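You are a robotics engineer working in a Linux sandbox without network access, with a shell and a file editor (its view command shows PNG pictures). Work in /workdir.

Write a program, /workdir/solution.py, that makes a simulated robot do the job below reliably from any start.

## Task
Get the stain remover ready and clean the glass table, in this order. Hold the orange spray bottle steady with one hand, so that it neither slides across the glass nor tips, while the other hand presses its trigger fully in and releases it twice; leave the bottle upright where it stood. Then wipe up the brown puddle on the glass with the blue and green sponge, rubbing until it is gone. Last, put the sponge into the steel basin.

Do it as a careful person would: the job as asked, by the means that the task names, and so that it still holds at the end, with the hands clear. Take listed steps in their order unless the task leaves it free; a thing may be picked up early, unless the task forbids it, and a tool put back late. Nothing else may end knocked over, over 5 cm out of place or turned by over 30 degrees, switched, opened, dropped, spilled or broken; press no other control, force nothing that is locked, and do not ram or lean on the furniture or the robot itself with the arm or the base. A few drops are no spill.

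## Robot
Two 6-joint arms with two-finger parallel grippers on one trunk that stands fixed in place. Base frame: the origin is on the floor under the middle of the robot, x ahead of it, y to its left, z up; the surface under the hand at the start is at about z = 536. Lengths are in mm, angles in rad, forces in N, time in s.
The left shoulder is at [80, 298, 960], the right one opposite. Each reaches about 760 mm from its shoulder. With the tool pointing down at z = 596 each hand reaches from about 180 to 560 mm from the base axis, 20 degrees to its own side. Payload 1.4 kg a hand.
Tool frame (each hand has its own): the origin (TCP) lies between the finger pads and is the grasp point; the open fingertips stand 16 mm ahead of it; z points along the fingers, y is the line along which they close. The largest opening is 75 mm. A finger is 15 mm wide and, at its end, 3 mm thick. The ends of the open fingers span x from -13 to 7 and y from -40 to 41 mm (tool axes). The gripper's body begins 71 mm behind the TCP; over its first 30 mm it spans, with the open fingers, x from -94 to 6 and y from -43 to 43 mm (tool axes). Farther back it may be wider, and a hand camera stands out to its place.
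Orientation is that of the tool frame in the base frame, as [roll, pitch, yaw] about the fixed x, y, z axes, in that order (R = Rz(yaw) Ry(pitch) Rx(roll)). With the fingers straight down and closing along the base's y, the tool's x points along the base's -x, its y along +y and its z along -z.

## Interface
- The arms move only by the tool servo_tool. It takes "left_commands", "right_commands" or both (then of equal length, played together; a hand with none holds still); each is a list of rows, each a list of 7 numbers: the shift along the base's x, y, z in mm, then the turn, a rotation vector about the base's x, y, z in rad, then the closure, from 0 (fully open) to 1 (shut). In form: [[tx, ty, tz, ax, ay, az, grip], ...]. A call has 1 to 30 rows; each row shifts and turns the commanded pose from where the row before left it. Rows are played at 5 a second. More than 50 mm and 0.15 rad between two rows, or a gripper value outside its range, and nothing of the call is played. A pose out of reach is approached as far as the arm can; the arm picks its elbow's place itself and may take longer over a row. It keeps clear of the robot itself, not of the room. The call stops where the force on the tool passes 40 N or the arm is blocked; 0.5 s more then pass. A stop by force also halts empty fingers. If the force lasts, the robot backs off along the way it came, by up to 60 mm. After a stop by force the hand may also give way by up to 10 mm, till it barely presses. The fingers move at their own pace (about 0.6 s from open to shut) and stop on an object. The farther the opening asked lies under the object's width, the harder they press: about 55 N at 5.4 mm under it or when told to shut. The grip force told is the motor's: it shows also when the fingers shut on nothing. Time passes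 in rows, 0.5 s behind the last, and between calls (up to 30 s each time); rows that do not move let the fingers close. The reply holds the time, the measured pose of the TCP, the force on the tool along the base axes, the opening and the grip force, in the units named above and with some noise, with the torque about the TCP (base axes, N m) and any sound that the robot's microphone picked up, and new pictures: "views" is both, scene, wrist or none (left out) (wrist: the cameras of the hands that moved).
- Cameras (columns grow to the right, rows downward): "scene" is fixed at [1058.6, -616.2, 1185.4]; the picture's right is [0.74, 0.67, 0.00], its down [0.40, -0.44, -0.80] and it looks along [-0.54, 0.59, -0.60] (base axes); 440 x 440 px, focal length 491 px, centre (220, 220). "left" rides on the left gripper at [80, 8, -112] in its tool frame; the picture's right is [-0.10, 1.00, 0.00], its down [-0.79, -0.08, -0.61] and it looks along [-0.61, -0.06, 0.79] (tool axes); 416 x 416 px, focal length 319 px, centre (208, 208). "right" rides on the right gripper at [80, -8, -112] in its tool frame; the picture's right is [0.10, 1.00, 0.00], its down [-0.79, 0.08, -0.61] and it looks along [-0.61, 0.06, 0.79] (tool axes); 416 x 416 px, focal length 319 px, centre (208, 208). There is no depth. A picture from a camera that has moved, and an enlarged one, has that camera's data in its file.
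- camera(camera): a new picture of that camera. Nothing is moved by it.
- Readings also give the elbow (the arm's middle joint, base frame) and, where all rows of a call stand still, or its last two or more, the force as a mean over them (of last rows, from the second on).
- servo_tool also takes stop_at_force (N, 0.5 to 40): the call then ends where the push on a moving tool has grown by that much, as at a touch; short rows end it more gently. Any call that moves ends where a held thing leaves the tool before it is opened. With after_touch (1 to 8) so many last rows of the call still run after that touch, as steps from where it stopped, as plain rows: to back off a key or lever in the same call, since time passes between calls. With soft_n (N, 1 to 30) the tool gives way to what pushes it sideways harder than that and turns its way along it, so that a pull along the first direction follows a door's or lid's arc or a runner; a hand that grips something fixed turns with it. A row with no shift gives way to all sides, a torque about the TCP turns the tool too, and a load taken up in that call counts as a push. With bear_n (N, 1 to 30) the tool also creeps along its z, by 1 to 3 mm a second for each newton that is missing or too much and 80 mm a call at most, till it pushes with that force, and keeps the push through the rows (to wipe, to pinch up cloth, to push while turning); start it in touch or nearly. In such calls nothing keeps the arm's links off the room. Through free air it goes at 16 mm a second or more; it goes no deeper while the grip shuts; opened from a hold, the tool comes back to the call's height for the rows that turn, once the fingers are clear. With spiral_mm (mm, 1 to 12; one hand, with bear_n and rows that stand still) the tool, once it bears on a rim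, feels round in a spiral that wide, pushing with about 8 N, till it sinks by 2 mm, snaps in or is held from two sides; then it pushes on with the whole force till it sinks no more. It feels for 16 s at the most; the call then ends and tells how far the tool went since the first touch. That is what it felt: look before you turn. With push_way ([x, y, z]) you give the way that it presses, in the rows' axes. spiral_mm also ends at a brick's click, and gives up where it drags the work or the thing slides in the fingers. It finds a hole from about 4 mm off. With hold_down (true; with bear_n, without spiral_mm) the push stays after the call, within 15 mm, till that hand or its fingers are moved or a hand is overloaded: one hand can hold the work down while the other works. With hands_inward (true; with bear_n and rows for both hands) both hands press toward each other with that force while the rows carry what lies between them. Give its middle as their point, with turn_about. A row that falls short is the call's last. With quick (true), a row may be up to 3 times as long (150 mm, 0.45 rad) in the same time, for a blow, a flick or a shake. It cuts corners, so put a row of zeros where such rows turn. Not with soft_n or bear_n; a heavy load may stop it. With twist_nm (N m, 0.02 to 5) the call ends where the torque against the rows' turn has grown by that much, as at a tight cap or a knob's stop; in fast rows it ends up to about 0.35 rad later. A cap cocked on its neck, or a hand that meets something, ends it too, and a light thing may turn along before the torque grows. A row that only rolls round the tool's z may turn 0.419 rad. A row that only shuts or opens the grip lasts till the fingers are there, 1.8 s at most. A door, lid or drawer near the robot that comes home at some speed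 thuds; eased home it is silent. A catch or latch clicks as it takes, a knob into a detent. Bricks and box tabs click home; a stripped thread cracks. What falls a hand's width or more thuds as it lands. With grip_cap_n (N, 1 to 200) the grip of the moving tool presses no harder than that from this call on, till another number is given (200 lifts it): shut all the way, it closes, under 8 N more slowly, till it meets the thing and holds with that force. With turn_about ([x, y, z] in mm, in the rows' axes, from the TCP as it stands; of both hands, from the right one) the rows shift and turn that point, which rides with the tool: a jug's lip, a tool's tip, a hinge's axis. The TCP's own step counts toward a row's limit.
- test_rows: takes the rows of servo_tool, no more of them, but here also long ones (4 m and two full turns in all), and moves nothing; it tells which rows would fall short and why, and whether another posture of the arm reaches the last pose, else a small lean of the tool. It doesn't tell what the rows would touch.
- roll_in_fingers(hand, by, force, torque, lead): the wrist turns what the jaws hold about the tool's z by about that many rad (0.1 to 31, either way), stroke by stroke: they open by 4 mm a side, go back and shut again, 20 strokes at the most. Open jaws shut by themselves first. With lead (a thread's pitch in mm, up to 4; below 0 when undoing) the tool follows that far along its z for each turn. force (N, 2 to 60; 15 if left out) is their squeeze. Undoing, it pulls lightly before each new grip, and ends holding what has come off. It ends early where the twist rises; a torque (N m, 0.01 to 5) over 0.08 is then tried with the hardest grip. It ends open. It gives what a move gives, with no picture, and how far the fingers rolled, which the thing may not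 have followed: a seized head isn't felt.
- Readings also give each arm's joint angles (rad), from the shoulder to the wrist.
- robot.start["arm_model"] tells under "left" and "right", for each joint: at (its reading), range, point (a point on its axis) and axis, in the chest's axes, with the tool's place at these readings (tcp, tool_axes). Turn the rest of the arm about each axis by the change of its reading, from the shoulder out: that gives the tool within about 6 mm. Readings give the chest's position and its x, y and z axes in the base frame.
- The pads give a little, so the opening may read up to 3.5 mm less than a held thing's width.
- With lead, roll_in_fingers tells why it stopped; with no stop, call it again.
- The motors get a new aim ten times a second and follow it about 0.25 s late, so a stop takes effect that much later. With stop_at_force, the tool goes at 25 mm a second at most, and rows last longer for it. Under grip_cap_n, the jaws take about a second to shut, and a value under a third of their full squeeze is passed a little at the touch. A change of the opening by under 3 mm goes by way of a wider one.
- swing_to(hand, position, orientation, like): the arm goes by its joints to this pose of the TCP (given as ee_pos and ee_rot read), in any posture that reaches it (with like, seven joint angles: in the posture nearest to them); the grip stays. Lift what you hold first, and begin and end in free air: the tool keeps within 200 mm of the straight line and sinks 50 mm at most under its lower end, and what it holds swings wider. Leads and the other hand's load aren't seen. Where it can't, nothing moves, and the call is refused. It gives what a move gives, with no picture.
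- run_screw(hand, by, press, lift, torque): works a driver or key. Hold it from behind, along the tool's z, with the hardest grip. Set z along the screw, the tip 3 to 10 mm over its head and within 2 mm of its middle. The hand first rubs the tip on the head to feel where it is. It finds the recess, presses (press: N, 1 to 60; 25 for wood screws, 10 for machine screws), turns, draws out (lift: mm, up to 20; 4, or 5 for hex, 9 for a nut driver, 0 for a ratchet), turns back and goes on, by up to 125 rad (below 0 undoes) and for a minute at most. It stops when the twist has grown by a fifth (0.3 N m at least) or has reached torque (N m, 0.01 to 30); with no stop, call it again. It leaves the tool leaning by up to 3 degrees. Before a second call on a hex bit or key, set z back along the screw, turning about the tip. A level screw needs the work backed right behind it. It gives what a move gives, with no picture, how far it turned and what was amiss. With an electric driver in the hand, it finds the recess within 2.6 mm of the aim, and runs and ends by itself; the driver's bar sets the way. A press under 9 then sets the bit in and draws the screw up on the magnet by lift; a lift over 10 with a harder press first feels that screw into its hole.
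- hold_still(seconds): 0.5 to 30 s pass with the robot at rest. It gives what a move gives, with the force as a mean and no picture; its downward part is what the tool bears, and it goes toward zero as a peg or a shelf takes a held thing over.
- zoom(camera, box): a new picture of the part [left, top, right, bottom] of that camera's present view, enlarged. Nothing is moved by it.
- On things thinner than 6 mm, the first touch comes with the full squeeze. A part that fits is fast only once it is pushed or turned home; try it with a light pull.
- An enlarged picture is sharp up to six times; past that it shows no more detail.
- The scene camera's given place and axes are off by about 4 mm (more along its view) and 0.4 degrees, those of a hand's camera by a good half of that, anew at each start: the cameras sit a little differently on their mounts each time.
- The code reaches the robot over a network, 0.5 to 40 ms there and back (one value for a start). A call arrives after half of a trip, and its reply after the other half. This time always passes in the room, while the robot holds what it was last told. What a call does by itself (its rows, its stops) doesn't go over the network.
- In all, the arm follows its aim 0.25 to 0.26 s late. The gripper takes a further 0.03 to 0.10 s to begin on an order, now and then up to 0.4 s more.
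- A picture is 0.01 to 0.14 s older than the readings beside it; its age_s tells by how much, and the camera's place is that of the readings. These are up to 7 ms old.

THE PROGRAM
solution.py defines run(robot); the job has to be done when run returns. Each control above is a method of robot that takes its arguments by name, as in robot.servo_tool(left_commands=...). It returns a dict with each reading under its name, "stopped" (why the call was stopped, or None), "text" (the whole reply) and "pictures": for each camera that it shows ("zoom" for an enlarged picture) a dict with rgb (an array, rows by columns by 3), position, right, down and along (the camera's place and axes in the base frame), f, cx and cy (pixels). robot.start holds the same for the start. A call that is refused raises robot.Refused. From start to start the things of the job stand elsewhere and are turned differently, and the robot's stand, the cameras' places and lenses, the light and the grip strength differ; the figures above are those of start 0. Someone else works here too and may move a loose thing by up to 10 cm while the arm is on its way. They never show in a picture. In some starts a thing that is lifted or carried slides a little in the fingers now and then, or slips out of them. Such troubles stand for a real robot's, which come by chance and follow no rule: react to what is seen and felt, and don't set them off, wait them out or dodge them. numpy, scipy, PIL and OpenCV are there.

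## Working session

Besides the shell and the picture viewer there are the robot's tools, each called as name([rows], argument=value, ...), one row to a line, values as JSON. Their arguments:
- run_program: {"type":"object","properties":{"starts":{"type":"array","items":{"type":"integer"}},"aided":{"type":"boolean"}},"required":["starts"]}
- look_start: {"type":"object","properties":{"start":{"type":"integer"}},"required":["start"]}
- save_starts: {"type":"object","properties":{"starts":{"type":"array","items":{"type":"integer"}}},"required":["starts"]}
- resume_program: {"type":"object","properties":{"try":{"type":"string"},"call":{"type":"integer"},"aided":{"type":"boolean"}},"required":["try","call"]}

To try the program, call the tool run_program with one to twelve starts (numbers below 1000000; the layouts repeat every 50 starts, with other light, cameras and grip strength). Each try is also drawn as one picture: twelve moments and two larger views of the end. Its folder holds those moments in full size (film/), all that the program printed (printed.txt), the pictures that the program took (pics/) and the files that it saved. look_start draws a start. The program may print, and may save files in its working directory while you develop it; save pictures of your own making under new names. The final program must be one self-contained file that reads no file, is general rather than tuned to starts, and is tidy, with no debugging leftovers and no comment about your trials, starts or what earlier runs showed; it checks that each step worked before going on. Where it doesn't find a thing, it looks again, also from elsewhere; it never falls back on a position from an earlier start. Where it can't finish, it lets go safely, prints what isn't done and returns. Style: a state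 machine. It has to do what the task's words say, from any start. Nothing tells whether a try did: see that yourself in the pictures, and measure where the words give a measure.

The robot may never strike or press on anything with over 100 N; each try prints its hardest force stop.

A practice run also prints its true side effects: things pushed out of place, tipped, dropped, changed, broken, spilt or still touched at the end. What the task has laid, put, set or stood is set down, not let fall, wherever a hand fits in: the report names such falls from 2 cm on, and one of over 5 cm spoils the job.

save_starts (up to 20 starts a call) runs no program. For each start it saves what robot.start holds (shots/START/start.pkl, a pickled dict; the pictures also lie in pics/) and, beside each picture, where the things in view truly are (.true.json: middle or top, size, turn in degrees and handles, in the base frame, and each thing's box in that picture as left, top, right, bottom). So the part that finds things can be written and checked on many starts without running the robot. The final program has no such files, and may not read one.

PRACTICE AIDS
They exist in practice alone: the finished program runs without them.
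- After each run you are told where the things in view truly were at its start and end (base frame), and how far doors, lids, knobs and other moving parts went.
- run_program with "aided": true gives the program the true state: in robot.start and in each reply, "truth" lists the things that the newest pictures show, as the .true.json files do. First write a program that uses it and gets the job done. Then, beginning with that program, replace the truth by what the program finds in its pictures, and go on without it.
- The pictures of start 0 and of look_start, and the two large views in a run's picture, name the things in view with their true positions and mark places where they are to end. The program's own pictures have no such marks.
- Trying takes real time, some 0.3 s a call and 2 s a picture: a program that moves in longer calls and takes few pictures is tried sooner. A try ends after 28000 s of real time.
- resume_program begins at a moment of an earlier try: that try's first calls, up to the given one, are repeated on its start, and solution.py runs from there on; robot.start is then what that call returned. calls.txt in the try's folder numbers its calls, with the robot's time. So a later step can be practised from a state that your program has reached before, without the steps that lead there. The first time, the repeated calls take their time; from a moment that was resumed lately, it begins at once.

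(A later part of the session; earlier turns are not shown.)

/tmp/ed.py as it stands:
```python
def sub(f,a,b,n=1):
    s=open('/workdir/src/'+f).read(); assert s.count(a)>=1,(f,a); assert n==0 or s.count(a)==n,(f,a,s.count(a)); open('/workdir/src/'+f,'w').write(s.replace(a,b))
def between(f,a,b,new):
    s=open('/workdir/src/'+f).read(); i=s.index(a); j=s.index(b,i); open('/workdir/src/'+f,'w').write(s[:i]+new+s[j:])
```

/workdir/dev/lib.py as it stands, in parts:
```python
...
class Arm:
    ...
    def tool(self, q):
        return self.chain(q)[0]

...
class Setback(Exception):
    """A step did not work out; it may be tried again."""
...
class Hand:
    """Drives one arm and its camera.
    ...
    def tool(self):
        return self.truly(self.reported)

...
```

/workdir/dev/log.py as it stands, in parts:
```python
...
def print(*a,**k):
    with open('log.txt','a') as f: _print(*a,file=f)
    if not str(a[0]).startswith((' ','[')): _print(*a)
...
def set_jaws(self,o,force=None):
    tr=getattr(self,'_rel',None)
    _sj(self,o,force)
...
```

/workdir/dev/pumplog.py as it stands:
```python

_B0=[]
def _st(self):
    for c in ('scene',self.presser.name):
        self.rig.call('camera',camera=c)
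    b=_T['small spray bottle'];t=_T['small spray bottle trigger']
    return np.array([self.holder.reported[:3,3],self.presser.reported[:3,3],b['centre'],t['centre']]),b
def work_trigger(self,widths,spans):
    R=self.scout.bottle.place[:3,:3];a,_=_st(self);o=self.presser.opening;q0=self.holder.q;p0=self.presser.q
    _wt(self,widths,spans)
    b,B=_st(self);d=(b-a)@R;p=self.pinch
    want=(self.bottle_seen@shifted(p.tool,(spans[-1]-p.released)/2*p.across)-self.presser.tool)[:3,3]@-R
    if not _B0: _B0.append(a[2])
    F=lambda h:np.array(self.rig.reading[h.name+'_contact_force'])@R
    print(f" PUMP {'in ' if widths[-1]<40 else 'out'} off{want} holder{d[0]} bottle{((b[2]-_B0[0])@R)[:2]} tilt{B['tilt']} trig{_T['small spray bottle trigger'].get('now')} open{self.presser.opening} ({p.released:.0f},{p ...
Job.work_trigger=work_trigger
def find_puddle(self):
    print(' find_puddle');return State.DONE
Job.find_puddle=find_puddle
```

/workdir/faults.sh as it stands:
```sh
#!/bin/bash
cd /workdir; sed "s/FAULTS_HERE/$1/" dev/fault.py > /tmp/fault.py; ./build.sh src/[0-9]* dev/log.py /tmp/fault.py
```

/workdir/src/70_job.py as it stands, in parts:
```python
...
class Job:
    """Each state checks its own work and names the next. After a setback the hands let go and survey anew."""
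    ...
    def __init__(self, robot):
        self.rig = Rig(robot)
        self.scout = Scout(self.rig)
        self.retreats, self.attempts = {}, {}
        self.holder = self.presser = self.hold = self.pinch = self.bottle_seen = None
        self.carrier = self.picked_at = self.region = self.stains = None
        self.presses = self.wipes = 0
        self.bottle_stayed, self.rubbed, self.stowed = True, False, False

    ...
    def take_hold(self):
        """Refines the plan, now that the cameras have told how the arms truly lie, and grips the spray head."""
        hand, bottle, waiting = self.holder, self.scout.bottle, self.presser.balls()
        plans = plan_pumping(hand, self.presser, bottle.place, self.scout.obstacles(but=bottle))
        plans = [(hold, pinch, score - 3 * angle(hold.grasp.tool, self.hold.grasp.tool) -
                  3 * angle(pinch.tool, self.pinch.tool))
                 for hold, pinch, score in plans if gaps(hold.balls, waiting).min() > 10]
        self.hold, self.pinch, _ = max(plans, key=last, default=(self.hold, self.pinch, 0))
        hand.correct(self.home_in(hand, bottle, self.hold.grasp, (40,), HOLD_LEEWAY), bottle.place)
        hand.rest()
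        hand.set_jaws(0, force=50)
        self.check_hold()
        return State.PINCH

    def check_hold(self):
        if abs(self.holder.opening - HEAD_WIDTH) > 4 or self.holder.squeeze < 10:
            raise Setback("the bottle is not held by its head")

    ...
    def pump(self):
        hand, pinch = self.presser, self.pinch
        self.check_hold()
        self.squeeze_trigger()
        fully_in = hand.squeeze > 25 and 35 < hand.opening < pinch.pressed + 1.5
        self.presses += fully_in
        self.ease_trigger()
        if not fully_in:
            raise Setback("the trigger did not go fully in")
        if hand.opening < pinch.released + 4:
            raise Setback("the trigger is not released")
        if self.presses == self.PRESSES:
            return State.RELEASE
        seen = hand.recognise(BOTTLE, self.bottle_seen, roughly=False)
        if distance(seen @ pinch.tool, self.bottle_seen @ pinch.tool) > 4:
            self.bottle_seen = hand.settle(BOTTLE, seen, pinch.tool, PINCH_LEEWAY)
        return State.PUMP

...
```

View /workdir/a.png

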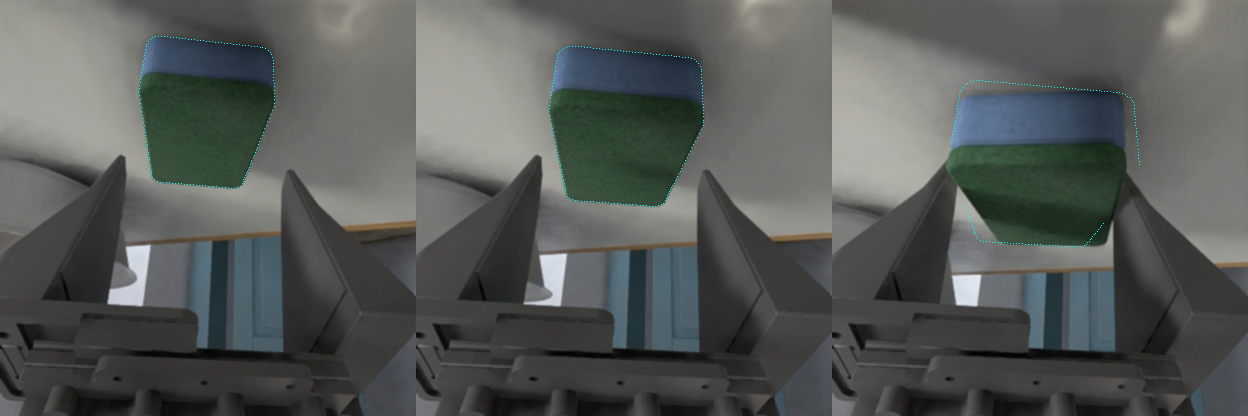

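```bash
cd /workdir; ls -d runs/048*; PYTHONPATH=/tmp python3 - <<'EOF'
from ed import sub, between
sub('70_job.py','''        hand.set_jaws(0, force=50)
        self.check_hold()
''','''        hand.set_jaws(0, force=50)
        self.held_at = hand.q
        self.check_hold()
''')
sub('70_job.py','self.hold = self.pinch = self.bottle_seen = None','self.hold = self.pinch = self.held_at = self.bottle_seen = None')
sub('70_job.py','''            raise Setback("the trigger is not released")
''','''            raise Setback("the trigger is not released")
        self.holder.follow([self.held_at], touching=True, lead=0.8)
''')
EOF
cat >> dev/pumplog.py <<'EOF'
_fo3=Hand.follow;_J=[]
_pump=Job.pump
def pump(self):
    _J[:]=[self]
    try: return _pump(self)
    finally: _J.clear()
Job.pump=pump
def follow(self,path,*a,**k):
    _fo3(self,path,*a,**k)
    if _J and self is _J[0].holder:
        j=_J[0];R=j.scout.bottle.place[:3,:3];b,B=_st(j)
        print(f" BACK holder{(self.reported-self.arm.tool(j.held_at))[:3,3]@R} dq{(self.q-j.held_at)*1000} bottle{((b[2]-_B0[0])@R)[:2]} tilt{B['tilt']}")
Hand.follow=follow
EOF
./build.sh src/[0-9]* dev/log.py dev/pumplog.py
```

```text
runs/048_start0
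runs/048_start101
runs/048_start102
runs/048_start105
runs/048_start111
runs/048_start22
```

run_program(starts=[50,51,52,55,116,118,122,113], aided=true)

```text
start 50: the program ran to its end; ended at 85 s after 91 calls; force stops 0; side effects: sponge was laid on the spill, not wiped over it; picture: runs/051_start50/film.png
truly, at the start (base frame, mm): small spray bottle middle [575.0, 165.0, 648.0], turned -177.0 degrees; small spray bottle trigger middle [605.0, 167.0, 716.0], turned to -0.0 degrees (shut 0.0, open 20.0); sponge middle [509.0, 298.0, 552.0]; steel basin middle [723.0, -215.0, 575.0], turned 119.0 degrees
truly, at the end (base frame, mm): small spray bottle middle [573.0, 171.0, 648.0], turned -177.0 degrees; small spray bottle trigger middle [604.0, 173.0, 716.0], turned to -0.0 degrees (shut 0.0, open 20.0); sponge middle [509.0, 298.0, 552.0]; steel basin middle [723.0, -215.0, 575.0], turned 119.0 degrees
truly, parts that move: small spray bottle trigger turns from 0 (shut) to 20 (open) degrees: -0 at the start, -0 to 20 on the way, -0 at the end
Not done: the puddle is not gone; the sponge is not in the basin.

start 51: the program ran to its end; ended at 102 s after 98 calls; force stops 0; side effects: sponge was laid on the spill, not wiped over it; picture: runs/051_start51/film.png
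truly, at the start (base frame, mm): small spray bottle middle [434.0, -18.0, 648.0], turned 135.0 degrees; small spray bottle trigger middle [456.0, -40.0, 716.0], turned to -0.0 degrees (shut 0.0, open 20.0); sponge middle [524.0, 149.0, 552.0]; steel basin middle [487.0, -317.0, 575.0], turned -162.0 degrees
truly, at the end (base frame, mm): small spray bottle middle [429.0, -18.0, 648.0], turned 136.0 degrees; small spray bottle trigger middle [451.0, -39.0, 716.0], turned to -0.0 degrees (shut 0.0, open 20.0); sponge middle [524.0, 149.0, 552.0]; steel basin middle [487.0, -317.0, 575.0], turned -162.0 degrees
truly, parts that move: small spray bottle trigger turns from 0 (shut) to 20 (open) degrees: -0 at the start, -0 to 20 on the way, -0 at the end
Not done: the puddle is not gone; the sponge is not in the basin.

start 52: the program ran to its end; ended at 84 s after 94 calls; force stops 0; side effects: sponge was laid on the spill, not wiped over it; picture: runs/051_start52/film.png
truly, at the start (base frame, mm): small spray bottle middle [602.0, 59.0, 648.0], turned 176.0 degrees; small spray bottle trigger middle [633.0, 57.0, 716.0], turned to -0.0 degrees (shut 0.0, open 20.0); sponge middle [578.0, 272.0, 552.0]; steel basin middle [570.0, -215.0, 575.0], turned 32.0 degrees
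truly, at the end (base frame, mm): small spray bottle middle [606.0, 63.0, 648.0], turned 177.0 degrees; small spray bottle trigger middle [637.0, 62.0, 716.0], turned to -0.0 degrees (shut 0.0, open 20.0); sponge middle [578.0, 272.0, 552.0]; steel basin middle [570.0, -215.0, 575.0], turned 32.0 degrees
truly, parts that move: small spray bottle trigger turns from 0 (shut) to 20 (open) degrees: -0 at the start, -0 to 20 on the way, -0 at the end
Not done: the puddle is not gone; the sponge is not in the basin.

start 55: the program ran to its end; ended at 107 s after 109 calls; force stops 0; side effects: sponge was laid on the spill, not wiped over it; picture: runs/051_start55/film.png
truly, at the start (base frame, mm): small spray bottle middle [508.0, -33.0, 648.0], turned -51.0 degrees; small spray bottle trigger middle [489.0, -9.0, 716.0], turned to -0.0 degrees (shut 0.0, open 20.0); sponge middle [537.0, 186.0, 552.0]; steel basin middle [678.0, -243.0, 575.0], turned 69.0 degrees
truly, at the end (base frame, mm): small spray bottle middle [512.0, -34.0, 648.0], turned -51.0 degrees; small spray bottle trigger middle [493.0, -10.0, 716.0], turned to -0.0 degrees (shut 0.0, open 20.0); sponge middle [537.0, 186.0, 552.0]; steel basin middle [678.0, -243.0, 575.0], turned 69.0 degrees
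truly, parts that move: small spray bottle trigger turns from 0 (shut) to 20 (open) degrees: -0 at the start, -0 to 20 on the way, -0 at the end
Not done: the puddle is not gone; the sponge is not in the basin.

start 116: the program ran to its end; ended at 93 s after 87 calls; force stops 0; side effects: sponge was laid on the spill, not wiped over it; picture: runs/051_start116/film.png
truly, at the start (base frame, mm): small spray bottle middle [593.0, 28.0, 648.0], turned 96.0 degrees; small spray bottle trigger middle [596.0, -3.0, 716.0], turned to -0.0 degrees (shut 0.0, open 20.0); sponge middle [348.0, 298.0, 552.0]; steel basin middle [628.0, -245.0, 575.0], turned 61.0 degrees
truly, at the end (base frame, mm): small spray bottle middle [591.0, 24.0, 648.0], turned 95.0 degrees; small spray bottle trigger middle [594.0, -6.0, 716.0], turned to -0.0 degrees (shut 0.0, open 20.0); sponge middle [348.0, 298.0, 552.0]; steel basin middle [628.0, -245.0, 575.0], turned 61.0 degrees
truly, parts that move: small spray bottle trigger turns from 0 (shut) to 20 (open) degrees: -0 at the start, -0 to 20 on the way, -0 at the end
Not done: the puddle is not gone; the sponge is not in the basin.

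start 118: the program ran to its end; ended at 94 s after 85 calls; force stops 0; side effects: sponge was laid on the spill, not wiped over it; picture: runs/051_start118/film.png
truly, at the start (base frame, mm): small spray bottle middle [444.0, -39.0, 648.0], turned 78.0 degrees; small spray bottle trigger middle [438.0, -69.0, 716.0], turned to -0.0 degrees (shut 0.0, open 20.0); sponge middle [508.0, 146.0, 552.0]; steel basin middle [494.0, -320.0, 575.0], turned 72.0 degrees
truly, at the end (base frame, mm): small spray bottle middle [439.0, -41.0, 648.0], turned 77.0 degrees; small spray bottle trigger middle [433.0, -71.0, 716.0], turned to -0.0 degrees (shut 0.0, open 20.0); sponge middle [508.0, 146.0, 552.0]; steel basin middle [494.0, -320.0, 575.0], turned 72.0 degrees
truly, parts that move: small spray bottle trigger turns from 0 (shut) to 20 (open) degrees: -0 at the start, -0 to 20 on the way, -0 at the end
Not done: the puddle is not gone; the sponge is not in the basin.

start 122: the program ran to its end; ended at 88 s after 88 calls; force stops 0; side effects: sponge was laid on the spill, not wiped over it; picture: runs/051_start122/film.png
truly, at the start (base frame, mm): small spray bottle middle [562.0, 96.0, 648.0], turned 57.0 degrees; small spray bottle trigger middle [545.0, 71.0, 716.0], turned to -0.0 degrees (shut 0.0, open 20.0); sponge middle [455.0, 253.0, 552.0]; steel basin middle [535.0, -278.0, 575.0], turned 144.0 degrees
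truly, at the end (base frame, mm): small spray bottle middle [560.0, 97.0, 648.0], turned 56.0 degrees; small spray bottle trigger middle [542.0, 71.0, 716.0], turned to -0.0 degrees (shut 0.0, open 20.0); sponge middle [455.0, 253.0, 552.0]; steel basin middle [535.0, -278.0, 575.0], turned 144.0 degrees
truly, parts that move: small spray bottle trigger turns from 0 (shut) to 20 (open) degrees: -0 at the start, -0 to 20 on the way, -0 at the end
Not done: the puddle is not gone; the sponge is not in the basin.

start 113: the program ran to its end; ended at 90 s after 93 calls; force stops 0; side effects: sponge was laid on the spill, not wiped over it; picture: runs/051_start113/film.png
truly, at the start (base frame, mm): small spray bottle middle [525.0, -83.0, 648.0], turned -33.0 degrees; small spray bottle trigger middle [499.0, -66.0, 716.0], turned to -0.0 degrees (shut 0.0, open 20.0); sponge middle [530.0, 329.0, 552.0]; steel basin middle [675.0, -295.0, 575.0], turned 59.0 degrees
truly, at the end (base frame, mm): small spray bottle middle [523.0, -85.0, 648.0], turned -34.0 degrees; small spray bottle trigger middle [498.0, -68.0, 716.0], turned to -0.0 degrees (shut 0.0, open 20.0); sponge middle [530.0, 329.0, 552.0]; steel basin middle [675.0, -295.0, 575.0], turned 59.0 degrees
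truly, parts that move: small spray bottle trigger turns from 0 (shut) to 20 (open) degrees: -0 at the start, -0 to 20 on the way, -0 at the end
Not done: the puddle is not gone; the sponge is not in the basin.
```

```bash
cd /workdir; for s in 50 51 52 55 116 118 122 113; do echo == $s; grep -E "PUMP|BACK|home" runs/051_start$s/log.txt | cut -c1-200; done
```

```text
== 50
     home right [-18.9   0.  208.1] z [0.98, 0.0, -0.17]  room0.26 gap30
     home left [ 14.2   5.4 158.6] z [0.11, -0.91, -0.41] (+1, 24, -7, -0) m 6.2 room0.26 gap26
 PUMP in  off[ 1.2 -0.3 -2. ] holder[ 0.6 -0.2  0.1] bottle[ 1. -0.] tilt0 trig20.0 open46.8 (62,50) Fp[7.2 1.1 0.2]
 PUMP out off[-0.3  0.3 -1.5] holder[-1.2  1.6  0. ] bottle[-0.9  3. ] tilt0 trig-0.0 open74.8 (62,50) Fp[-4.7 -1.3  2.4]
 BACK holder[-0.5  1.6  0.9] dq[ 1.2 -2.4  2.7 -3.  -5.6 -0.9] bottle[-0.9  3. ] tilt0
 PUMP in  off[ 1.  -0.9 -1.8] holder[ 1.1 -0.2  0.1] bottle[0.1 3. ] tilt1 trig20.0 open47.3 (62,50) Fp[ 7.2  0.1 -0.6]
 PUMP out off[ 1.6  0.9 -1. ] holder[-2.2  2.1  0.1] bottle[-1.8  5.1] tilt1 trig-0.0 open75.0 (62,50) Fp[0.3 0.1 0.2]
 BACK holder[-1.4  2.9 -0.7] dq[  2.5   1.    0.7  -3.3 -11.3  -4.5] bottle[-1.8  5.1] tilt0
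== 51
     home right [  6.7   0.  214.3] z [-0.34, -0.0, -0.94]  room0.26 gap20
     home left [ 14.6   0.1 157.4] z [0.22, 0.89, -0.41] (+1, 24,-14, -0) m 4.9 room0.29 gap20
 PUMP in  off[ 2.4 -0.3  2.1] holder[1.7 0.3 0.2] bottle[ 2.8 -0. ] tilt1 trig20.0 open48.0 (61,50) Fp[ 6.1 -2.5 -0.9]
 PUMP out off[-2.1  0.1  0.2] holder[-2.5 -1.3 -0.4] bottle[-2.8 -1.4] tilt1 trig-0.0 open74.8 (61,50) Fp[-5.4  2.6  4.3]
 BACK holder[-1.4 -1.  -0.1] dq[ 2.1  3.7 -6.5 11.5 -1.1 -4.7] bottle[-2.1 -0.7] tilt1
 PUMP in  off[-1.3  0.7 -0.7] holder[0.8 0.6 0.4] bottle[-0.7 -0.7] tilt1 trig20.0 open46.2 (61,50) Fp[ 6.4 -2.1 -4.3]
 PUMP out off[-2.7  0.9 -2.3] holder[-1.2 -1.2 -0.2] bottle[-2.8 -2.8] tilt1 trig-0.0 open75.1 (61,50) Fp[-3.5  1.7  2.1]
 BACK holder[-1.3 -1.6  0.4] dq[ 2.9  1.2 -3.9 11.8  2.1 -2.2] bottle[-2.8 -2.8] tilt1
== 52
     home right [-10.3   0.  210.8] z [0.87, 0.0, -0.5]  room0.48 gap48
     home left [ 13.3   4.9 169.3] z [0.22, -0.89, -0.41] (+1, 24,-14, 20) m 6.2 room0.17 gap16
 PUMP in  off[ 0.7  1.5 -1.4] holder[-1.2  0.3  0.4] bottle[-0.1  1. ] tilt1 trig20.0 open55.7 (66,56) Fp[ 5.7 -1.3 -2.7]
 PUMP out off[-0.1  0.8  0.3] holder[0.5 0.  0.1] bottle[0.9 2.1] tilt1 trig-0.0 open74.8 (66,56) Fp[-0.8  0.6  1.7]
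 BACK holder[-0.6  0.2  0.1] dq[ 1.5 -0.3 -0.6  3.1  2.9  1.6] bottle[0.9 2.1] tilt1
 PUMP in  off[ 1.6  0.4 -1.4] holder[-0.4  0.4  0.1] bottle[1.9 2.1] tilt2 trig20.0 open55.2 (66,56) Fp[ 9.1  0.4 -3.4]
 PUMP out off[-2.3  0.1 -4.5] holder[0.7 0.2 0.1] bottle[1.8 3.1] tilt2 trig-0.0 open74.9 (66,56) Fp[ 5.9  0.4 -2.6]
 BACK holder[-0.3  1.1  1.2] dq[ 1.5 -2.1  1.3 -2.6  0.2  0.3] bottle[1.8 3.1] tilt2
== 55
     home right [  7.5   0.  214. ] z [-0.5, -0.0, -0.87]  room0.24 gap58
     home left [ 11.4   0.1 147.4] z [-0.36, -0.93, -0.07] (-1,  4, 21,-10) m 7.5 room0.21 gap20
 PUMP in  off[-1.   0.9 -0.1] holder[ 0.3 -0.1  0. ] bottle[0.6 0.8] tilt0 trig20.0 open48.3 (61,49) Fp[ 4.7 -0.3  3.6]
 PUMP out off[-1.5  0.2  0.1] holder[-1.4  0.2  0.1] bottle[-1.4 -0.1] tilt0 trig-0.0 open74.7 (61,49) Fp[-2.6 -0.7 -3.2]
 BACK holder[-1.6  0.  -0.4] dq[-2.3 -0.9  4.1 -6.   2.6 -5.2] bottle[-1.4 -0.1] tilt0
 PUMP in  off[-1.1  0.9 -1.1] holder[ 1.   0.1 -0.1] bottle[0. 0.] tilt0 trig20.0 open47.1 (61,49) Fp[ 3.2 -0.5  2.2]
 PUMP out off[-1.3  1.2 -1.2] holder[-1.7 -0.7  0. ] bottle[-3.4 -1.1] tilt0 trig-0.0 open74.9 (61,49) Fp[-2.  -0.1 -4.2]
 BACK holder[-2.3 -0.7  0.1] dq[-2.3  2.1 -3.  -2.1  6.8 -2.2] bottle[-3.4 -1.1] tilt0
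== 116
     home left [ -9.8   0.  211.5] z [0.77, 0.0, -0.64]  room0.32 gap93
     home right [ 16.6  -4.1 153.6] z [-0.24, 0.97, -0.07] (-1,  4, 14, -0) m 6.8 room0.12 gap21
 PUMP in  off[-1.2 -0.9 -1.8] holder[ 0.8 -0.7  0.2] bottle[ 2.9 -1.3] tilt0 trig20.0 open51.8 (63,53) Fp[ 2.3 -2.8  3.3]
 PUMP out off[ 0.  -0.4 -2.5] holder[-0.1  0.   0. ] bottle[ 2.9 -1.3] tilt1 trig-0.0 open74.5 (63,53) Fp[-2.2  2.9 -5.2]
 BACK holder[ 0.3 -0.8 -0.3] dq[ 0.4 -0.9  3.9 -2.2 -2.9 -1.9] bottle[ 2.9 -1.3] tilt1
 PUMP in  off[-0.1 -2.2 -4.3] holder[ 0.8 -0.5  0.2] bottle[ 4.9 -1.5] tilt1 trig20.0 open50.5 (63,53) Fp[ 3.9 -3.1  3.6]
 PUMP out off[ 1.8 -2.5 -4.4] holder[-0.1  0.1  0. ] bottle[ 3.9 -1.4] tilt1 trig-0.0 open74.7 (63,53) Fp[-1.7  2.6 -4.4]
 BACK holder[ 0.9 -1.1  0.6] dq[ 2.  -1.9  0.8  2.9 -0.7 -0.1] bottle[ 2.8 -2.3] tilt1
== 118
     home left [-10.3   0.  210.8] z [0.87, 0.0, -0.5]  room0.48 gap22
     home right [ 14.6   0.1 157.4] z [0.22, 0.89, -0.41] (+1, 24,-14, -0) m 4.9 room0.12 gap21
 PUMP in  off[0.5 0.3 0.2] holder[0.3 0.3 0. ] bottle[0. 0.] tilt0 trig20.0 open47.9 (61,50) Fp[ 4.5 -1.7  3.9]
 PUMP out off[-0.2  1.4 -0.5] holder[ 0.2 -0.4  0. ] bottle[ 1.2 -0.8] tilt0 trig-0.0 open75.3 (61,50) Fp[-1.8  0.3 -2.1]
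 BACK holder[ 0.5 -0.1 -0. ] dq[ 1.   0.3 -0.3 -2.3  0.5  7.7] bottle[ 1.2 -0.8] tilt0
 PUMP in  off[ 1.7  0.1 -1.2] holder[ 0.8 -0.3 -0.1] bottle[ 2.4 -1.5] tilt0 trig20.0 open47.1 (61,50) Fp[ 3.6 -0.6  1.3]
 PUMP out off[ 2.5  2.2 -1.8] holder[-0.1 -1.1 -0.2] bottle[ 2.8 -3.5] tilt0 trig-0.0 open74.8 (61,50) Fp[ 0.1  0.8 -2.5]
 BACK holder[ 0.9 -1.6 -0.4] dq[ 1.5  1.8 -1.1  4.3 -3.8  5. ] bottle[ 2.8 -3.5] tilt0
== 122
     home right [ 20.2   0.  215. ] z [-0.64, -0.0, -0.77]  room0.33 gap61
     home left [ 12.2  -2.  148. ] z [-0.35, 0.92, -0.14] (-1,  8, 21,-10) m 7.0 room0.02 gap14
 PUMP in  off[-0.3  0.6 -0.5] holder[ 0.1 -0.5  0.1] bottle[-0.3 -1.4] tilt0 trig20.0 open48.3 (61,49) Fp[ 0.8  2.5 -1.7]
 PUMP out off[ 0.9 -0.3 -0.7] holder[-0.1  0.1 -0.1] bottle[-0.3 -1.4] tilt0 trig-0.0 open75.0 (61,49) Fp[ 0.1 -0.2  2. ]
 BACK holder[ 0.8  0.8 -0.2] dq[-1.1 -2.4  5.4 -2.7  3.4  5.8] bottle[-0.3 -1.4] tilt0
 PUMP in  off[-0.8  0.2 -1.2] holder[-0.1 -0.6 -0.1] bottle[ 0.3 -2.2] tilt0 trig20.0 open48.6 (61,49) Fp[ 1.2  3.5 -0.4]
 PUMP out off[ 0.6 -0.8 -1.5] holder[ 0.1 -0.   0. ] bottle[ 0.3 -2.2] tilt0 trig-0.0 open75.2 (61,49) Fp[-0.2 -1.6  1.6]
 BACK holder[0.7 0.  0.2] dq[-0.7 -1.1 -0.1  4.2  0.2  5.6] bottle[ 0.3 -2.2] tilt0
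== 113
     home right [  7.5   0.  214. ] z [-0.5, -0.0, -0.87]  room0.60 gap67
     home left [  8.2   4.2 141.4] z [-0.47, 0.88, -0.07] (-1,  4, 28,-10) m 7.5 room0.23 gap20
 PUMP in  off[ 0.  -1.  -3.3] holder[ 0.2 -0.1  0.1] bottle[ 0.6 -0.8] tilt1 trig20.0 open45.1 (59,48) Fp[3.4 1.7 1.4]
 PUMP out off[ 0.3  0.1 -2.6] holder[-0.8  0.8 -0.5] bottle[-0.6  0.8] tilt0 trig-0.0 open74.8 (59,48) Fp[-2.  -1.3 -3.3]
 BACK holder[-1.8  1.1  0. ] dq[-2.5 -0.4  1.9 -1.6  5.7  4.8] bottle[-0.6  0.8] tilt0
 PUMP in  off[ 0.6 -1.  -2.2] holder[-0.1 -0.1  0.2] bottle[0. 0.] tilt1 trig20.0 open44.9 (59,48) Fp[5.6 1.  4.2]
 PUMP out off[ 0.5 -0.3 -3.2] holder[-0.9  0.5  0.1] bottle[-1.1  1.7] tilt0 trig-0.0 open75.0 (59,48) Fp[-5.1 -1.  -4. ]
 BACK holder[-0.5  0.9  0.3] dq[ 0.3 -3.7  7.3 -4.5  6.5  4.3] bottle[0.3 1.4] tilt0
```

```bash
cd /workdir; PYTHONPATH=/tmp python3 - <<'EOF'
from ed import sub, between
sub('70_job.py','''        self.held_at = hand.q
''','')
sub('70_job.py','self.hold = self.pinch = self.held_at = self.bottle_seen = None','self.hold = self.pinch = self.bottle_seen = None')
sub('70_job.py','''        self.holder.follow([self.held_at], touching=True, lead=0.8)
''','')
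s=open('dev/pumplog.py').read();open('dev/pumplog.py','w').write(s[:s.index('_fo3=')])
EOF
./faults.sh "['bottle_late','sponge_late','drop_wipe_rub','drop_stow']"
```

```text
(no output)
```

run_program(starts=[56,57,58,59,60,61,62,63], aided=true)

```text
start 56: the program ran to its end; ended at 337 s after 301 calls; force stops 0; side effects: sponge was dropped, not set down; sponge was let fall 30 cm into its place; picture: runs/052_start56/film.png
truly, at the start (base frame, mm): small spray bottle middle [565.0, -3.0, 648.0], turned 93.0 degrees; small spray bottle trigger middle [566.0, -33.0, 716.0], turned to -0.0 degrees (shut 0.0, open 20.0); sponge middle [568.0, 272.0, 552.0]; steel basin middle [740.0, -244.0, 575.0], turned -120.0 degrees
truly, at the end (base frame, mm): small spray bottle middle [566.0, -6.0, 648.0], turned 92.0 degrees; small spray bottle trigger middle [567.0, -36.0, 716.0], turned to -0.0 degrees (shut 0.0, open 20.0); sponge middle [632.0, -85.0, 552.0]; steel basin middle [740.0, -244.0, 575.0], turned -120.0 degrees
truly, parts that move: small spray bottle trigger turns from 0 (shut) to 20 (open) degrees: -0 at the start, -0 to 20 on the way, -0 at the end
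FAULT belief shifted by [-27.4 -33.8   0. ]
Setback while taking hold of the bottle: the thing has been moved
FAULT belief shifted by [-32.6 -40.2   0. ]
Setback while picking up the sponge: the thing has been moved
FAULT drop at [388.5 106.8 556.7]
Setback while wiping: the held thing left the tool (faked)
FAULT drop at [629.3 -81.6 865.4]
Setback while putting the sponge into the basin: the held thing left the tool (faked)
Setback while picking up the sponge: no hand reaches the sponge
Setback while picking up the sponge: no hand reaches the sponge
Setback while picking up the sponge: no hand reaches the sponge
Setback while picking up the sponge: no hand reaches the sponge
Not done: the sponge is not in the basin.

start 57: the program ran to its end; ended at 414 s after 360 calls; force stops 0; side effects: sponge was dropped, not set down; sponge was let fall 31 cm into its place; picture: runs/052_start57/film.png
truly, at the start (base frame, mm): small spray bottle middle [518.0, -47.0, 648.0], turned -125.0 degrees; small spray bottle trigger middle [536.0, -22.0, 716.0], turned to -0.0 degrees (shut 0.0, open 20.0); sponge middle [531.0, 223.0, 552.0]; steel basin middle [658.0, -276.0, 575.0], turned 48.0 degrees
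truly, at the end (base frame, mm): small spray bottle middle [520.0, -47.0, 648.0], turned -125.0 degrees; small spray bottle trigger middle [538.0, -21.0, 716.0], turned to -0.0 degrees (shut 0.0, open 20.0); sponge middle [576.0, -116.0, 552.0]; steel basin middle [658.0, -276.0, 575.0], turned 48.0 degrees
truly, parts that move: small spray bottle trigger turns from 0 (shut) to 20 (open) degrees: -0 at the start, -0 to 20 on the way, -0 at the end
FAULT belief shifted by [ 22.4 -33.7   0. ]
Setback while taking hold of the bottle: the thing has been moved
FAULT belief shifted by [ 26.2 -39.4   0. ]
FAULT drop at [345.6  66.4 554.9]
Setback while wiping: the held thing left the tool (faked)
FAULT drop at [ 569.5 -149.4  870.2]
Setback while putting the sponge into the basin: the held thing left the tool (faked)
Setback while picking up the sponge: no hand reaches the sponge
Setback while picking up the sponge: no hand reaches the sponge
Setback while picking up the sponge: no hand reaches the sponge
Setback while picking up the sponge: no hand reaches the sponge
Setback while picking up the sponge: no hand reaches the sponge
Not done: the sponge is not in the basin.

start 58: the program ran to its end; ended at 381 s after 311 calls; force stops 0; side effects: sponge was dropped, not set down; sponge was let fall 14 cm into its place; picture: runs/052_start58/film.png
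truly, at the start (base frame, mm): small spray bottle middle [587.0, 7.0, 648.0], turned -170.0 degrees; small spray bottle trigger middle [617.0, 12.0, 716.0], turned to -0.0 degrees (shut 0.0, open 20.0); sponge middle [344.0, 296.0, 552.0]; steel basin middle [504.0, -291.0, 575.0], turned -65.0 degrees
truly, at the end (base frame, mm): small spray bottle middle [588.0, 5.0, 648.0], turned -171.0 degrees; small spray bottle trigger middle [618.0, 10.0, 716.0], turned to -0.0 degrees (shut 0.0, open 20.0); sponge middle [497.0, -277.0, 556.0]; steel basin middle [504.0, -291.0, 575.0], turned -65.0 degrees
truly, parts that move: small spray bottle trigger turns from 0 (shut) to 20 (open) degrees: -0 at the start, -0 to 20 on the way, -0 at the end
FAULT belief shifted by [ 31.8 -10.    0. ]
Setback while taking hold of the bottle: the right hand does not see the orange thing where it was
FAULT belief shifted by [ 35.3 -11.1   0. ]
Setback while picking up the sponge: the thing has been moved
FAULT drop at [335.4  87.5 556.3]
Setback while wiping: the held thing left the tool (faked)
FAULT drop at [ 484.1 -202.5  701. ]
Setback while putting the sponge into the basin: the held thing left the tool (faked)
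The job is done.

start 59: the program ran to its end; ended at 388 s after 328 calls; force stops 0; side effects: none; picture: runs/052_start59/film.png
truly, at the start (base frame, mm): small spray bottle middle [597.0, 39.0, 648.0], turned 55.0 degrees; small spray bottle trigger middle [579.0, 14.0, 716.0], turned to -0.0 degrees (shut 0.0, open 20.0); sponge middle [482.0, 255.0, 552.0]; steel basin middle [467.0, -302.0, 575.0], turned -13.0 degrees
truly, at the end (base frame, mm): small spray bottle middle [605.0, 31.0, 648.0], turned 53.0 degrees; small spray bottle trigger middle [587.0, 6.0, 716.0], turned to -0.0 degrees (shut 0.0, open 20.0); sponge middle [466.0, -310.0, 556.0]; steel basin middle [467.0, -302.0, 575.0], turned -13.0 degrees
truly, parts that move: small spray bottle trigger turns from 0 (shut) to 20 (open) degrees: -0 at the start, -0 to 20 on the way, -0 at the end
FAULT belief shifted by [-30.9 -14.1   0. ]
FAULT belief shifted by [-34.5 -15.7   0. ]
Setback while picking up the sponge: the thing has been moved
FAULT drop at [358.   85.9 555.6]
Setback while wiping: the held thing left the tool (faked)
FAULT drop at [ 447.3 -152.4  682.1]
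Setback while putting the sponge into the basin: the held thing left the tool (faked)
Not done: the bottle has not stayed in its place.

start 60: the program ran to its end; ended at 320 s after 259 calls; force stops 0; side effects: none; picture: runs/052_start60/film.png
truly, at the start (base frame, mm): small spray bottle middle [459.0, 33.0, 648.0], turned -138.0 degrees; small spray bottle trigger middle [482.0, 53.0, 716.0], turned to -0.0 degrees (shut 0.0, open 20.0); sponge middle [560.0, 197.0, 552.0]; steel basin middle [619.0, -243.0, 575.0], turned 119.0 degrees
truly, at the end (base frame, mm): small spray bottle middle [461.0, 33.0, 648.0], turned -152.0 degrees; small spray bottle trigger middle [488.0, 47.0, 716.0], turned to -0.0 degrees (shut 0.0, open 20.0); sponge middle [625.0, -243.0, 556.0]; steel basin middle [619.0, -243.0, 575.0], turned 119.0 degrees
truly, parts that move: small spray bottle trigger turns from 0 (shut) to 20 (open) degrees: -0 at the start, -0 to 20 on the way, -0 at the end
FAULT belief shifted by [-29.9   5.9   0. ]
FAULT belief shifted by [-32.4   6.4   0. ]
FAULT drop at [406.1 155.6 557.7]
Setback while wiping: the held thing left the tool (faked)
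FAULT drop at [ 517.6 -165.   696.3]
Setback while putting the sponge into the basin: the held thing left the tool (faked)
The job is done.

start 61: the program ran to its end; ended at 458 s after 348 calls; force stops 0; side effects: none; picture: runs/052_start61/film.png
truly, at the start (base frame, mm): small spray bottle middle [489.0, 36.0, 648.0], turned -26.0 degrees; small spray bottle trigger middle [462.0, 49.0, 716.0], turned to -0.0 degrees (shut 0.0, open 20.0); sponge middle [404.0, 296.0, 552.0]; steel basin middle [525.0, -327.0, 575.0], turned -136.0 degrees
truly, at the end (base frame, mm): small spray bottle middle [488.0, 33.0, 648.0], turned -27.0 degrees; small spray bottle trigger middle [460.0, 47.0, 716.0], turned to -0.0 degrees (shut 0.0, open 20.0); sponge middle [527.0, -312.0, 556.0]; steel basin middle [525.0, -327.0, 575.0], turned -136.0 degrees
truly, parts that move: small spray bottle trigger turns from 0 (shut) to 20 (open) degrees: -0 at the start, -0 to 20 on the way, -0 at the end
FAULT belief shifted by [-36.3  37.9   0. ]
Setback while taking hold of the bottle: the thing has been moved
Setback while taking hold of the bottle: the right arm fell short
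FAULT belief shifted by [-44.7  46.7   0. ]
Setback while picking up the sponge: the thing has been moved
FAULT drop at [393.3 108.7 554.5]
Setback while wiping: the held thing left the tool (faked)
FAULT drop at [ 511.9 -209.3  685.2]
Setback while putting the sponge into the basin: the held thing left the tool (faked)
The job is done.

start 62: the program ran to its end; ended at 466 s after 392 calls; force stops 0; side effects: none; picture: runs/052_start62/film.png
truly, at the start (base frame, mm): small spray bottle middle [538.0, 40.0, 648.0], turned -111.0 degrees; small spray bottle trigger middle [548.0, 69.0, 716.0], turned to -0.0 degrees (shut 0.0, open 20.0); sponge middle [544.0, 285.0, 552.0]; steel basin middle [622.0, -297.0, 575.0], turned 121.0 degrees
truly, at the end (base frame, mm): small spray bottle middle [536.0, 42.0, 648.0], turned -110.0 degrees; small spray bottle trigger middle [547.0, 71.0, 716.0], turned to -0.0 degrees (shut 0.0, open 20.0); sponge middle [611.0, -287.0, 556.0]; steel basin middle [622.0, -297.0, 575.0], turned 121.0 degrees
truly, parts that move: small spray bottle trigger turns from 0 (shut) to 20 (open) degrees: -0 at the start, -0 to 20 on the way, -0 at the end
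FAULT belief shifted by [-12.7  33.8   0. ]
Setback while taking hold of the bottle: the thing has been moved
FAULT belief shifted by [-14.5  38.4   0. ]
Setback while picking up the sponge: the sponge is not in the left hand
FAULT drop at [419.9 130.6 555.7]
Setback while wiping: the held thing left the tool (faked)
FAULT drop at [ 502.2 -141.   710.3]
Setback while putting the sponge into the basin: the held thing left the tool (faked)
The job is done.

start 63: the program ran to its end; ended at 362 s after 310 calls; force stops 0; side effects: sponge was dropped, not set down; sponge was let fall 31 cm into its place; picture: runs/052_start63/film.png
truly, at the start (base frame, mm): small spray bottle middle [525.0, -83.0, 648.0], turned -33.0 degrees; small spray bottle trigger middle [499.0, -66.0, 716.0], turned to -0.0 degrees (shut 0.0, open 20.0); sponge middle [530.0, 329.0, 552.0]; steel basin middle [675.0, -295.0, 575.0], turned 59.0 degrees
truly, at the end (base frame, mm): small spray bottle middle [526.0, -77.0, 648.0], turned -33.0 degrees; small spray bottle trigger middle [501.0, -61.0, 716.0], turned to -0.0 degrees (shut 0.0, open 20.0); sponge middle [568.0, -161.0, 552.0]; steel basin middle [675.0, -295.0, 575.0], turned 59.0 degrees
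truly, parts that move: small spray bottle trigger turns from 0 (shut) to 20 (open) degrees: -0 at the start, -0 to 20 on the way, -0 at the end
FAULT belief shifted by [37.7 17.6  0. ]
Setback while taking hold of the bottle: the right hand does not see the orange thing where it was
FAULT belief shifted by [44.4 20.7  0. ]
FAULT drop at [380.8  62.5 555.8]
Setback while wiping: the held thing left the tool (faked)
FAULT drop at [ 583.5 -134.6  870.1]
Setback while putting the sponge into the basin: the held thing left the tool (faked)
Setback while picking up the sponge: no hand reaches the sponge
Setback while picking up the sponge: no hand reaches the sponge
Setback while picking up the sponge: no hand reaches the sponge
Setback while picking up the sponge: no hand reaches the sponge
Setback while picking up the sponge: no hand reaches the sponge
Not done: the sponge is not in the basin.
```

```bash
cd /workdir; for d in runs/04[1-9]_* runs/050_* runs/052_*; do n=$(grep -c "left the tool" $d/moves.txt); [ "$n" != 0 ] && echo "$d $n"; done; echo; grep -h "left the tool" runs/04[59]_*/moves.txt runs/050_*/moves.txt | cut -c1-330 | head -30
```

```text
runs/042_start21 3
runs/045_start101 17
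runs/045_start102 5
runs/045_start105 2
runs/045_start110 7
runs/045_start111 7
runs/049_start113 1
runs/049_start116 1
runs/049_start117 12
runs/049_start119 12
runs/049_start122 7
runs/052_start59 20
runs/052_start62 33

93 left 7 sum [0. 0. 0.] [0. 0. 0.] from [520.7 152.  562. ] pos [522.0, 152.8, 563.0] rot [-3.14, 0.349, 1.758] q [0.279, 1.491, 0.0, 1.08, 0.41, 1.258, -1.079] F [3.9, -0.6, -2.3] 36.8 9.3 stopped in row 3 (left hand): the held thing left the tool; the commanded pose is now the measured one
95 left 5 sum [ 2.5 -0.9 51.2] [-0.2 -0.4  0. ] from [520.7 152.  562. ] pos [523.2, 153.3, 566.4] rot [-3.14, 0.351, 1.759] q [0.278, 1.482, 0.0, 1.084, 0.414, 1.258, -1.079] F [4.9, -1.1, -2.0] 40.8 6.7 stopped in row 2 (left hand): the held thing left the tool; the commanded pose is now the measured one
96 left 4 sum [-0.  -2.2 46.8] [-0.1 -0.3 -0.1] from [523.2 153.3 566.4] pos [520.7, 152.1, 573.8] rot [-3.138, 0.349, 1.759] q [0.281, 1.45, 0.0, 1.117, 0.414, 1.258, -1.077] F [2.3, -0.2, -1.3] 41.4 7.7 stopped in row 3 (left hand): the held thing left the tool; the commanded pose is now the measured one
97 left 2 sum [ 2.5 -1.  39.4] [-0.2 -0.4 -0. ] from [520.7 152.1 573.8] pos [523.6, 152.5, 583.5] rot [3.14, 0.353, 1.759] q [0.279, 1.424, 0.0, 1.133, 0.419, 1.258, -1.077] F [2.4, -1.8, -1.3] 41.0 7.5 stopped in row 2 (left hand): the held thing left the tool; the commanded pose is now the measured one
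103 left 8 sum [-82.  -31.7  -0.1] [-0.2 -0.4 21.6] from [521.  151.7 611.1] pos [513.1, 154.2, 602.1] rot [-3.118, 0.339, 1.766] q [0.281, 1.351, 0.0, 1.206, 0.449, 1.258, -1.077] F [-2.4, 0.2, 0.9] 38.9 7.4 stopped in row 1 (left hand): the held thing left the tool; the commanded pose is now the measured one
104 left 8 sum [-74.1 -34.2   8.9] [-0.6 -1.6 21.6] from [513.1 154.2 602.1] pos [510.3, 150.0, 600.7] rot [-3.115, 0.34, 1.789] q [0.291, 1.347, 0.0, 1.222, 0.428, 1.262, -1.044] F [-0.2, 0.1, 0.1] 41.1 6.7 stopped in row 2 (left hand): the held thing left the tool; the commanded pose is now the measured one
105 left 7 sum [-71.3 -30.   10.3] [-0.4 -1.8 20.3] from [510.3 150.  600.7] pos [507.3, 149.1, 598.8] rot [-3.113, 0.337, 1.796] q [0.295, 1.346, 0.0, 1.234, 0.415, 1.265, -1.031] F [-7.6, 2.1, 3.9] 37.6 12.3 stopped in row 2 (left hand): the held thing left the tool; the commanded pose is now the measured one
106 left 6 sum [-68.3 -29.1  12.2] [-0.5 -1.9 19.9] from [507.3 149.1 598.8] pos [498.0, 143.9, 597.8] rot [-3.123, 0.334, 1.853] q [0.316, 1.316, 0.0, 1.316, 0.333, 1.285, -0.951] F [-1.8, 0.3, 1.3] 38.8 7.4 stopped in row 2 (left hand): the held thing left the tool; the commanded pose is now the measured one
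107 left 5 sum [-59.  -23.9  13.2] [-0.8 -1.4 16.5] from [498.  143.9 597.8] pos [473.2, 136.6, 598.2] rot [-3.121, 0.332, 1.96] q [0.351, 1.25, 0.0, 1.485, 0.194, 1.312, -0.806] F [1.6, -0.8, -0.3] 41.5 6.4 stopped in row 3 (left hand): the held thing left the tool; the commanded pose is now the measured one
108 left 3 sum [-34.2 -16.6  12.8] [-0.8 -1.6 10.4] from [473.2 136.6 598.2] pos [464.1, 132.5, 599.2] rot [-3.124, 0.335, 2.021] q [0.367, 1.223, 0.0, 1.552, 0.129, 1.33, -0.728] F [1.7, -2.3, 0.1] 41.3 5.9 stopped in row 2 (left hand): the held thing left the tool; the commanded pose is now the measured one
109 left 2 sum [-25.1 -12.5  11.8] [-0.7 -1.4  6.9] from [464.1 132.5 599.2] pos [456.0, 130.5, 597.3] rot [-3.122, 0.331, 2.038] q [0.38, 1.216, 0.0, 1.587, 0.098, 1.339, -0.698] F [-2.9, 1.7, 2.3] 40.1 9.5 stopped in row 2 (left hand): the held thing left the tool; the commanded pose is now the measured one
110 left 1 sum [-17.  -10.5  13.7] [-0.8 -1.6  5.9] from [456.  130.5 597.3] pos [454.7, 128.5, 600.3] rot [-3.129, 0.344, 2.066] q [0.384, 1.199, 0.0, 1.618, 0.063, 1.344, -0.661] F [-4.5, 2.3, 4.0] 41.1 5.7 stopped in row 1 (left hand): the held thing left the tool; the commanded pose is now the measured one
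111 left 1 sum [-15.7  -8.5  10.7] [-0.3 -0.9  4.2] from [454.7 128.5 600.3] pos [448.8, 126.0, 599.3] rot [-3.127, 0.34, 2.079] q [0.396, 1.194, 0.0, 1.639, 0.047, 1.353, -0.639] F [-3.8, 2.0, 2.3] 40.4 9.7 stopped in row 1 (left hand): the held thing left the tool; the commanded pose is now the measured one
112 left 1 sum [-9.8 -6.  11.7] [-0.5 -1.1  3.5] from [448.8 126.  599.3] pos [446.2, 124.9, 602.7] rot [-3.135, 0.344, 2.103] q [0.403, 1.175, 0.0, 1.67, 0.023, 1.363, -0.607] F [-2.8, 1.0, 2.2] 41.3 6.3 stopped in row 1 (left hand): the held thing left the tool; the commanded pose is now the measured one
113 left 1 sum [-7.2 -4.9  8.3] [-0.5 -0.6  1.9] from [446.2 124.9 602.7] pos [444.1, 125.4, 603.0] rot [-3.133, 0.344, 2.103] q [0.403, 1.171, 0.0, 1.679, 0.017, 1.363, -0.607] F [-1.4, 0.6, 1.0] 40.5 6.6 stopped in row 1 (left hand): the held thing left the tool; the commanded pose is now the measured one
150 right 7 sum [0. 0. 0.] [0. 0. 0.] from [ 379.3 -124.3  561.8] pos [378.1, -123.6, 561.5] rot [3.129, 0.152, 2.168] q [0.456, 1.255, 0.0, 1.761, 0.091, 1.719, 1.426] F [1.8, 1.2, 0.4] 41.7 7.5 stopped in row 2 (right hand): the held thing left the tool; the commanded pose is now the measured one
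151 right 6 sum [ 1.2 -0.7  0.3] [ 0.   0.  -0.2] from [ 378.1 -123.6  561.5] pos [378.3, -124.7, 561.4] rot [3.13, 0.152, 2.166] q [0.452, 1.255, 0.0, 1.761, 0.091, 1.719, 1.426] F [-2.2, -0.1, 1.4] 41.8 8.0 stopped in row 2 (right hand): the held thing left the tool; the commanded pose is now the measured one
111 left 7 sum [0. 0. 0.] [0. 0. 0.] from [572.9 268.3 561.3] pos [572.0, 268.9, 560.2] rot [-3.13, 0.328, -2.472] q [0.073, 1.583, 0.0, 0.88, 0.424, 1.78, 0.714] F [-1.9, 0.2, 2.0] 41.2 7.2 stopped in row 2 (left hand): the held thing left the tool; the commanded pose is now the measured one
112 left 6 sum [ 0.9 -0.6  1.1] [-0. -0.  0.] from [572.  268.9 560.2] pos [572.7, 268.1, 561.3] rot [-3.129, 0.328, -2.473] q [0.075, 1.583, 0.0, 0.878, 0.429, 1.78, 0.714] F [1.6, 0.0, 0.2] 41.8 7.4 stopped in row 2 (left hand): the held thing left the tool; the commanded pose is now the measured one
113 left 5 sum [0.2 0.2 0. ] [0.  0.  0.1] from [572.7 268.1 561.3] pos [573.1, 269.3, 561.5] rot [-3.129, 0.328, -2.471] q [0.072, 1.583, 0.0, 0.876, 0.429, 1.782, 0.714] F [3.7, -0.5, 0.2] 41.1 8.1 stopped in row 2 (left hand): the held thing left the tool; the commanded pose is now the measured one
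114 left 4 sum [-0.2 -1.  -0.2] [0. 0. 0.] from [573.1 269.3 561.5] pos [573.0, 267.5, 561.4] rot [-3.13, 0.328, -2.473] q [0.075, 1.583, 0.0, 0.876, 0.429, 1.78, 0.714] F [5.4, -0.2, 0.7] 40.7 6.7 stopped in row 2 (left hand): the held thing left the tool; the commanded pose is now the measured one
115 left 3 sum [-0.1  0.8 -0.1] [-0.  -0.   0.1] from [573.  267.5 561.4] pos [573.2, 269.5, 561.6] rot [-3.129, 0.328, -2.471] q [0.072, 1.583, 0.0, 0.874, 0.429, 1.782, 0.714] F [0.4, 0.1, 0.7] 38.1 8.5 stopped in row 2 (left hand): the held thing left the tool; the commanded pose is now the measured one
91 left 7 sum [0. 0. 0.] [0. 0. 0.] from [534.6 186.2 560. ] pos [533.8, 187.3, 562.4] rot [3.133, 0.211, 2.154] q [0.248, 1.55, 0.0, 0.941, 0.489, 1.435, -0.73] F [-1.1, 0.0, 0.6] 39.0 8.7 stopped in row 3 (left hand): the held thing left the tool; the commanded pose is now the measured one
92 left 5 sum [ 0.8 -1.1 -2.4] [ 0.1 -0.3 -0.2] from [533.8 187.3 562.4] pos [533.3, 187.4, 562.2] rot [3.135, 0.21, 2.154] q [0.248, 1.55, 0.0, 0.942, 0.489, 1.435, -0.73] F [-0.9, 0.6, 0.3] 39.0 9.0 stopped in row 2 (left hand): the held thing left the tool; the commanded pose is now the measured one
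94 left 7 sum [0. 0. 0.] [0. 0. 0.] from [552.  196.  558.3] pos [553.0, 195.4, 558.5] rot [3.11, 0.487, 2.655] q [0.197, 1.438, 0.0, 1.311, -0.084, 1.468, -0.257] F [3.3, -1.1, 0.2] 40.9 7.2 stopped in row 3 (left hand): the held thing left the tool; the commanded pose is now the measured one
95 left 5 sum [-1.   0.6 -0.2] [-0.   0.3 -0. ] from [553.  195.4 558.5] pos [553.0, 195.2, 558.3] rot [3.11, 0.487, 2.653] q [0.197, 1.438, 0.0, 1.309, -0.084, 1.468, -0.257] F [-1.9, 0.6, 1.9] 39.8 12.7 stopped in row 2 (left hand): the held thing left the tool; the commanded pose is now the measured one
96 left 4 sum [-1.   0.8  0. ] [-0.   0.3  0.1] from [553.  195.2 558.3] pos [553.0, 195.5, 558.2] rot [3.11, 0.487, 2.655] q [0.197, 1.438, 0.0, 1.309, -0.084, 1.468, -0.257] F [-3.8, 1.2, 3.1] 41.4 7.2 stopped in row 2 (left hand): the held thing left the tool; the commanded pose is now the measured one
97 left 3 sum [-1.   0.5  0.1] [-0.   0.3 -0. ] from [553.  195.5 558.2] pos [552.9, 196.8, 558.3] rot [3.11, 0.485, 2.656] q [0.194, 1.438, 0.0, 1.307, -0.08, 1.466, -0.258] F [-4.6, 0.2, 4.0] 41.5 6.3 stopped in row 2 (left hand): the held thing left the tool; the commanded pose is now the measured one
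98 left 2 sum [-0.9 -0.8  0. ] [-0.1  0.2 -0.1] from [552.9 196.8 558.3] pos [553.1, 196.4, 558.8] rot [3.11, 0.485, 2.656] q [0.194, 1.438, 0.0, 1.307, -0.08, 1.466, -0.257] F [1.8, -0.5, -0.2] 41.5 7.3 stopped in row 2 (left hand): the held thing left the tool; the commanded pose is now the measured one
99 left 1 sum [-1.1 -0.4 -0.5] [-0.1  0.2 -0.1] from [553.1 196.4 558.8] pos [553.2, 196.5, 558.8] rot [3.112, 0.487, 2.656] q [0.194, 1.438, 0.0, 1.307, -0.08, 1.466, -0.257] F [3.7, -0.8, -0.1] 41.6 7.0 stopped in row 1 (left hand): the held thing left the tool; the commanded pose is now the measured one
```

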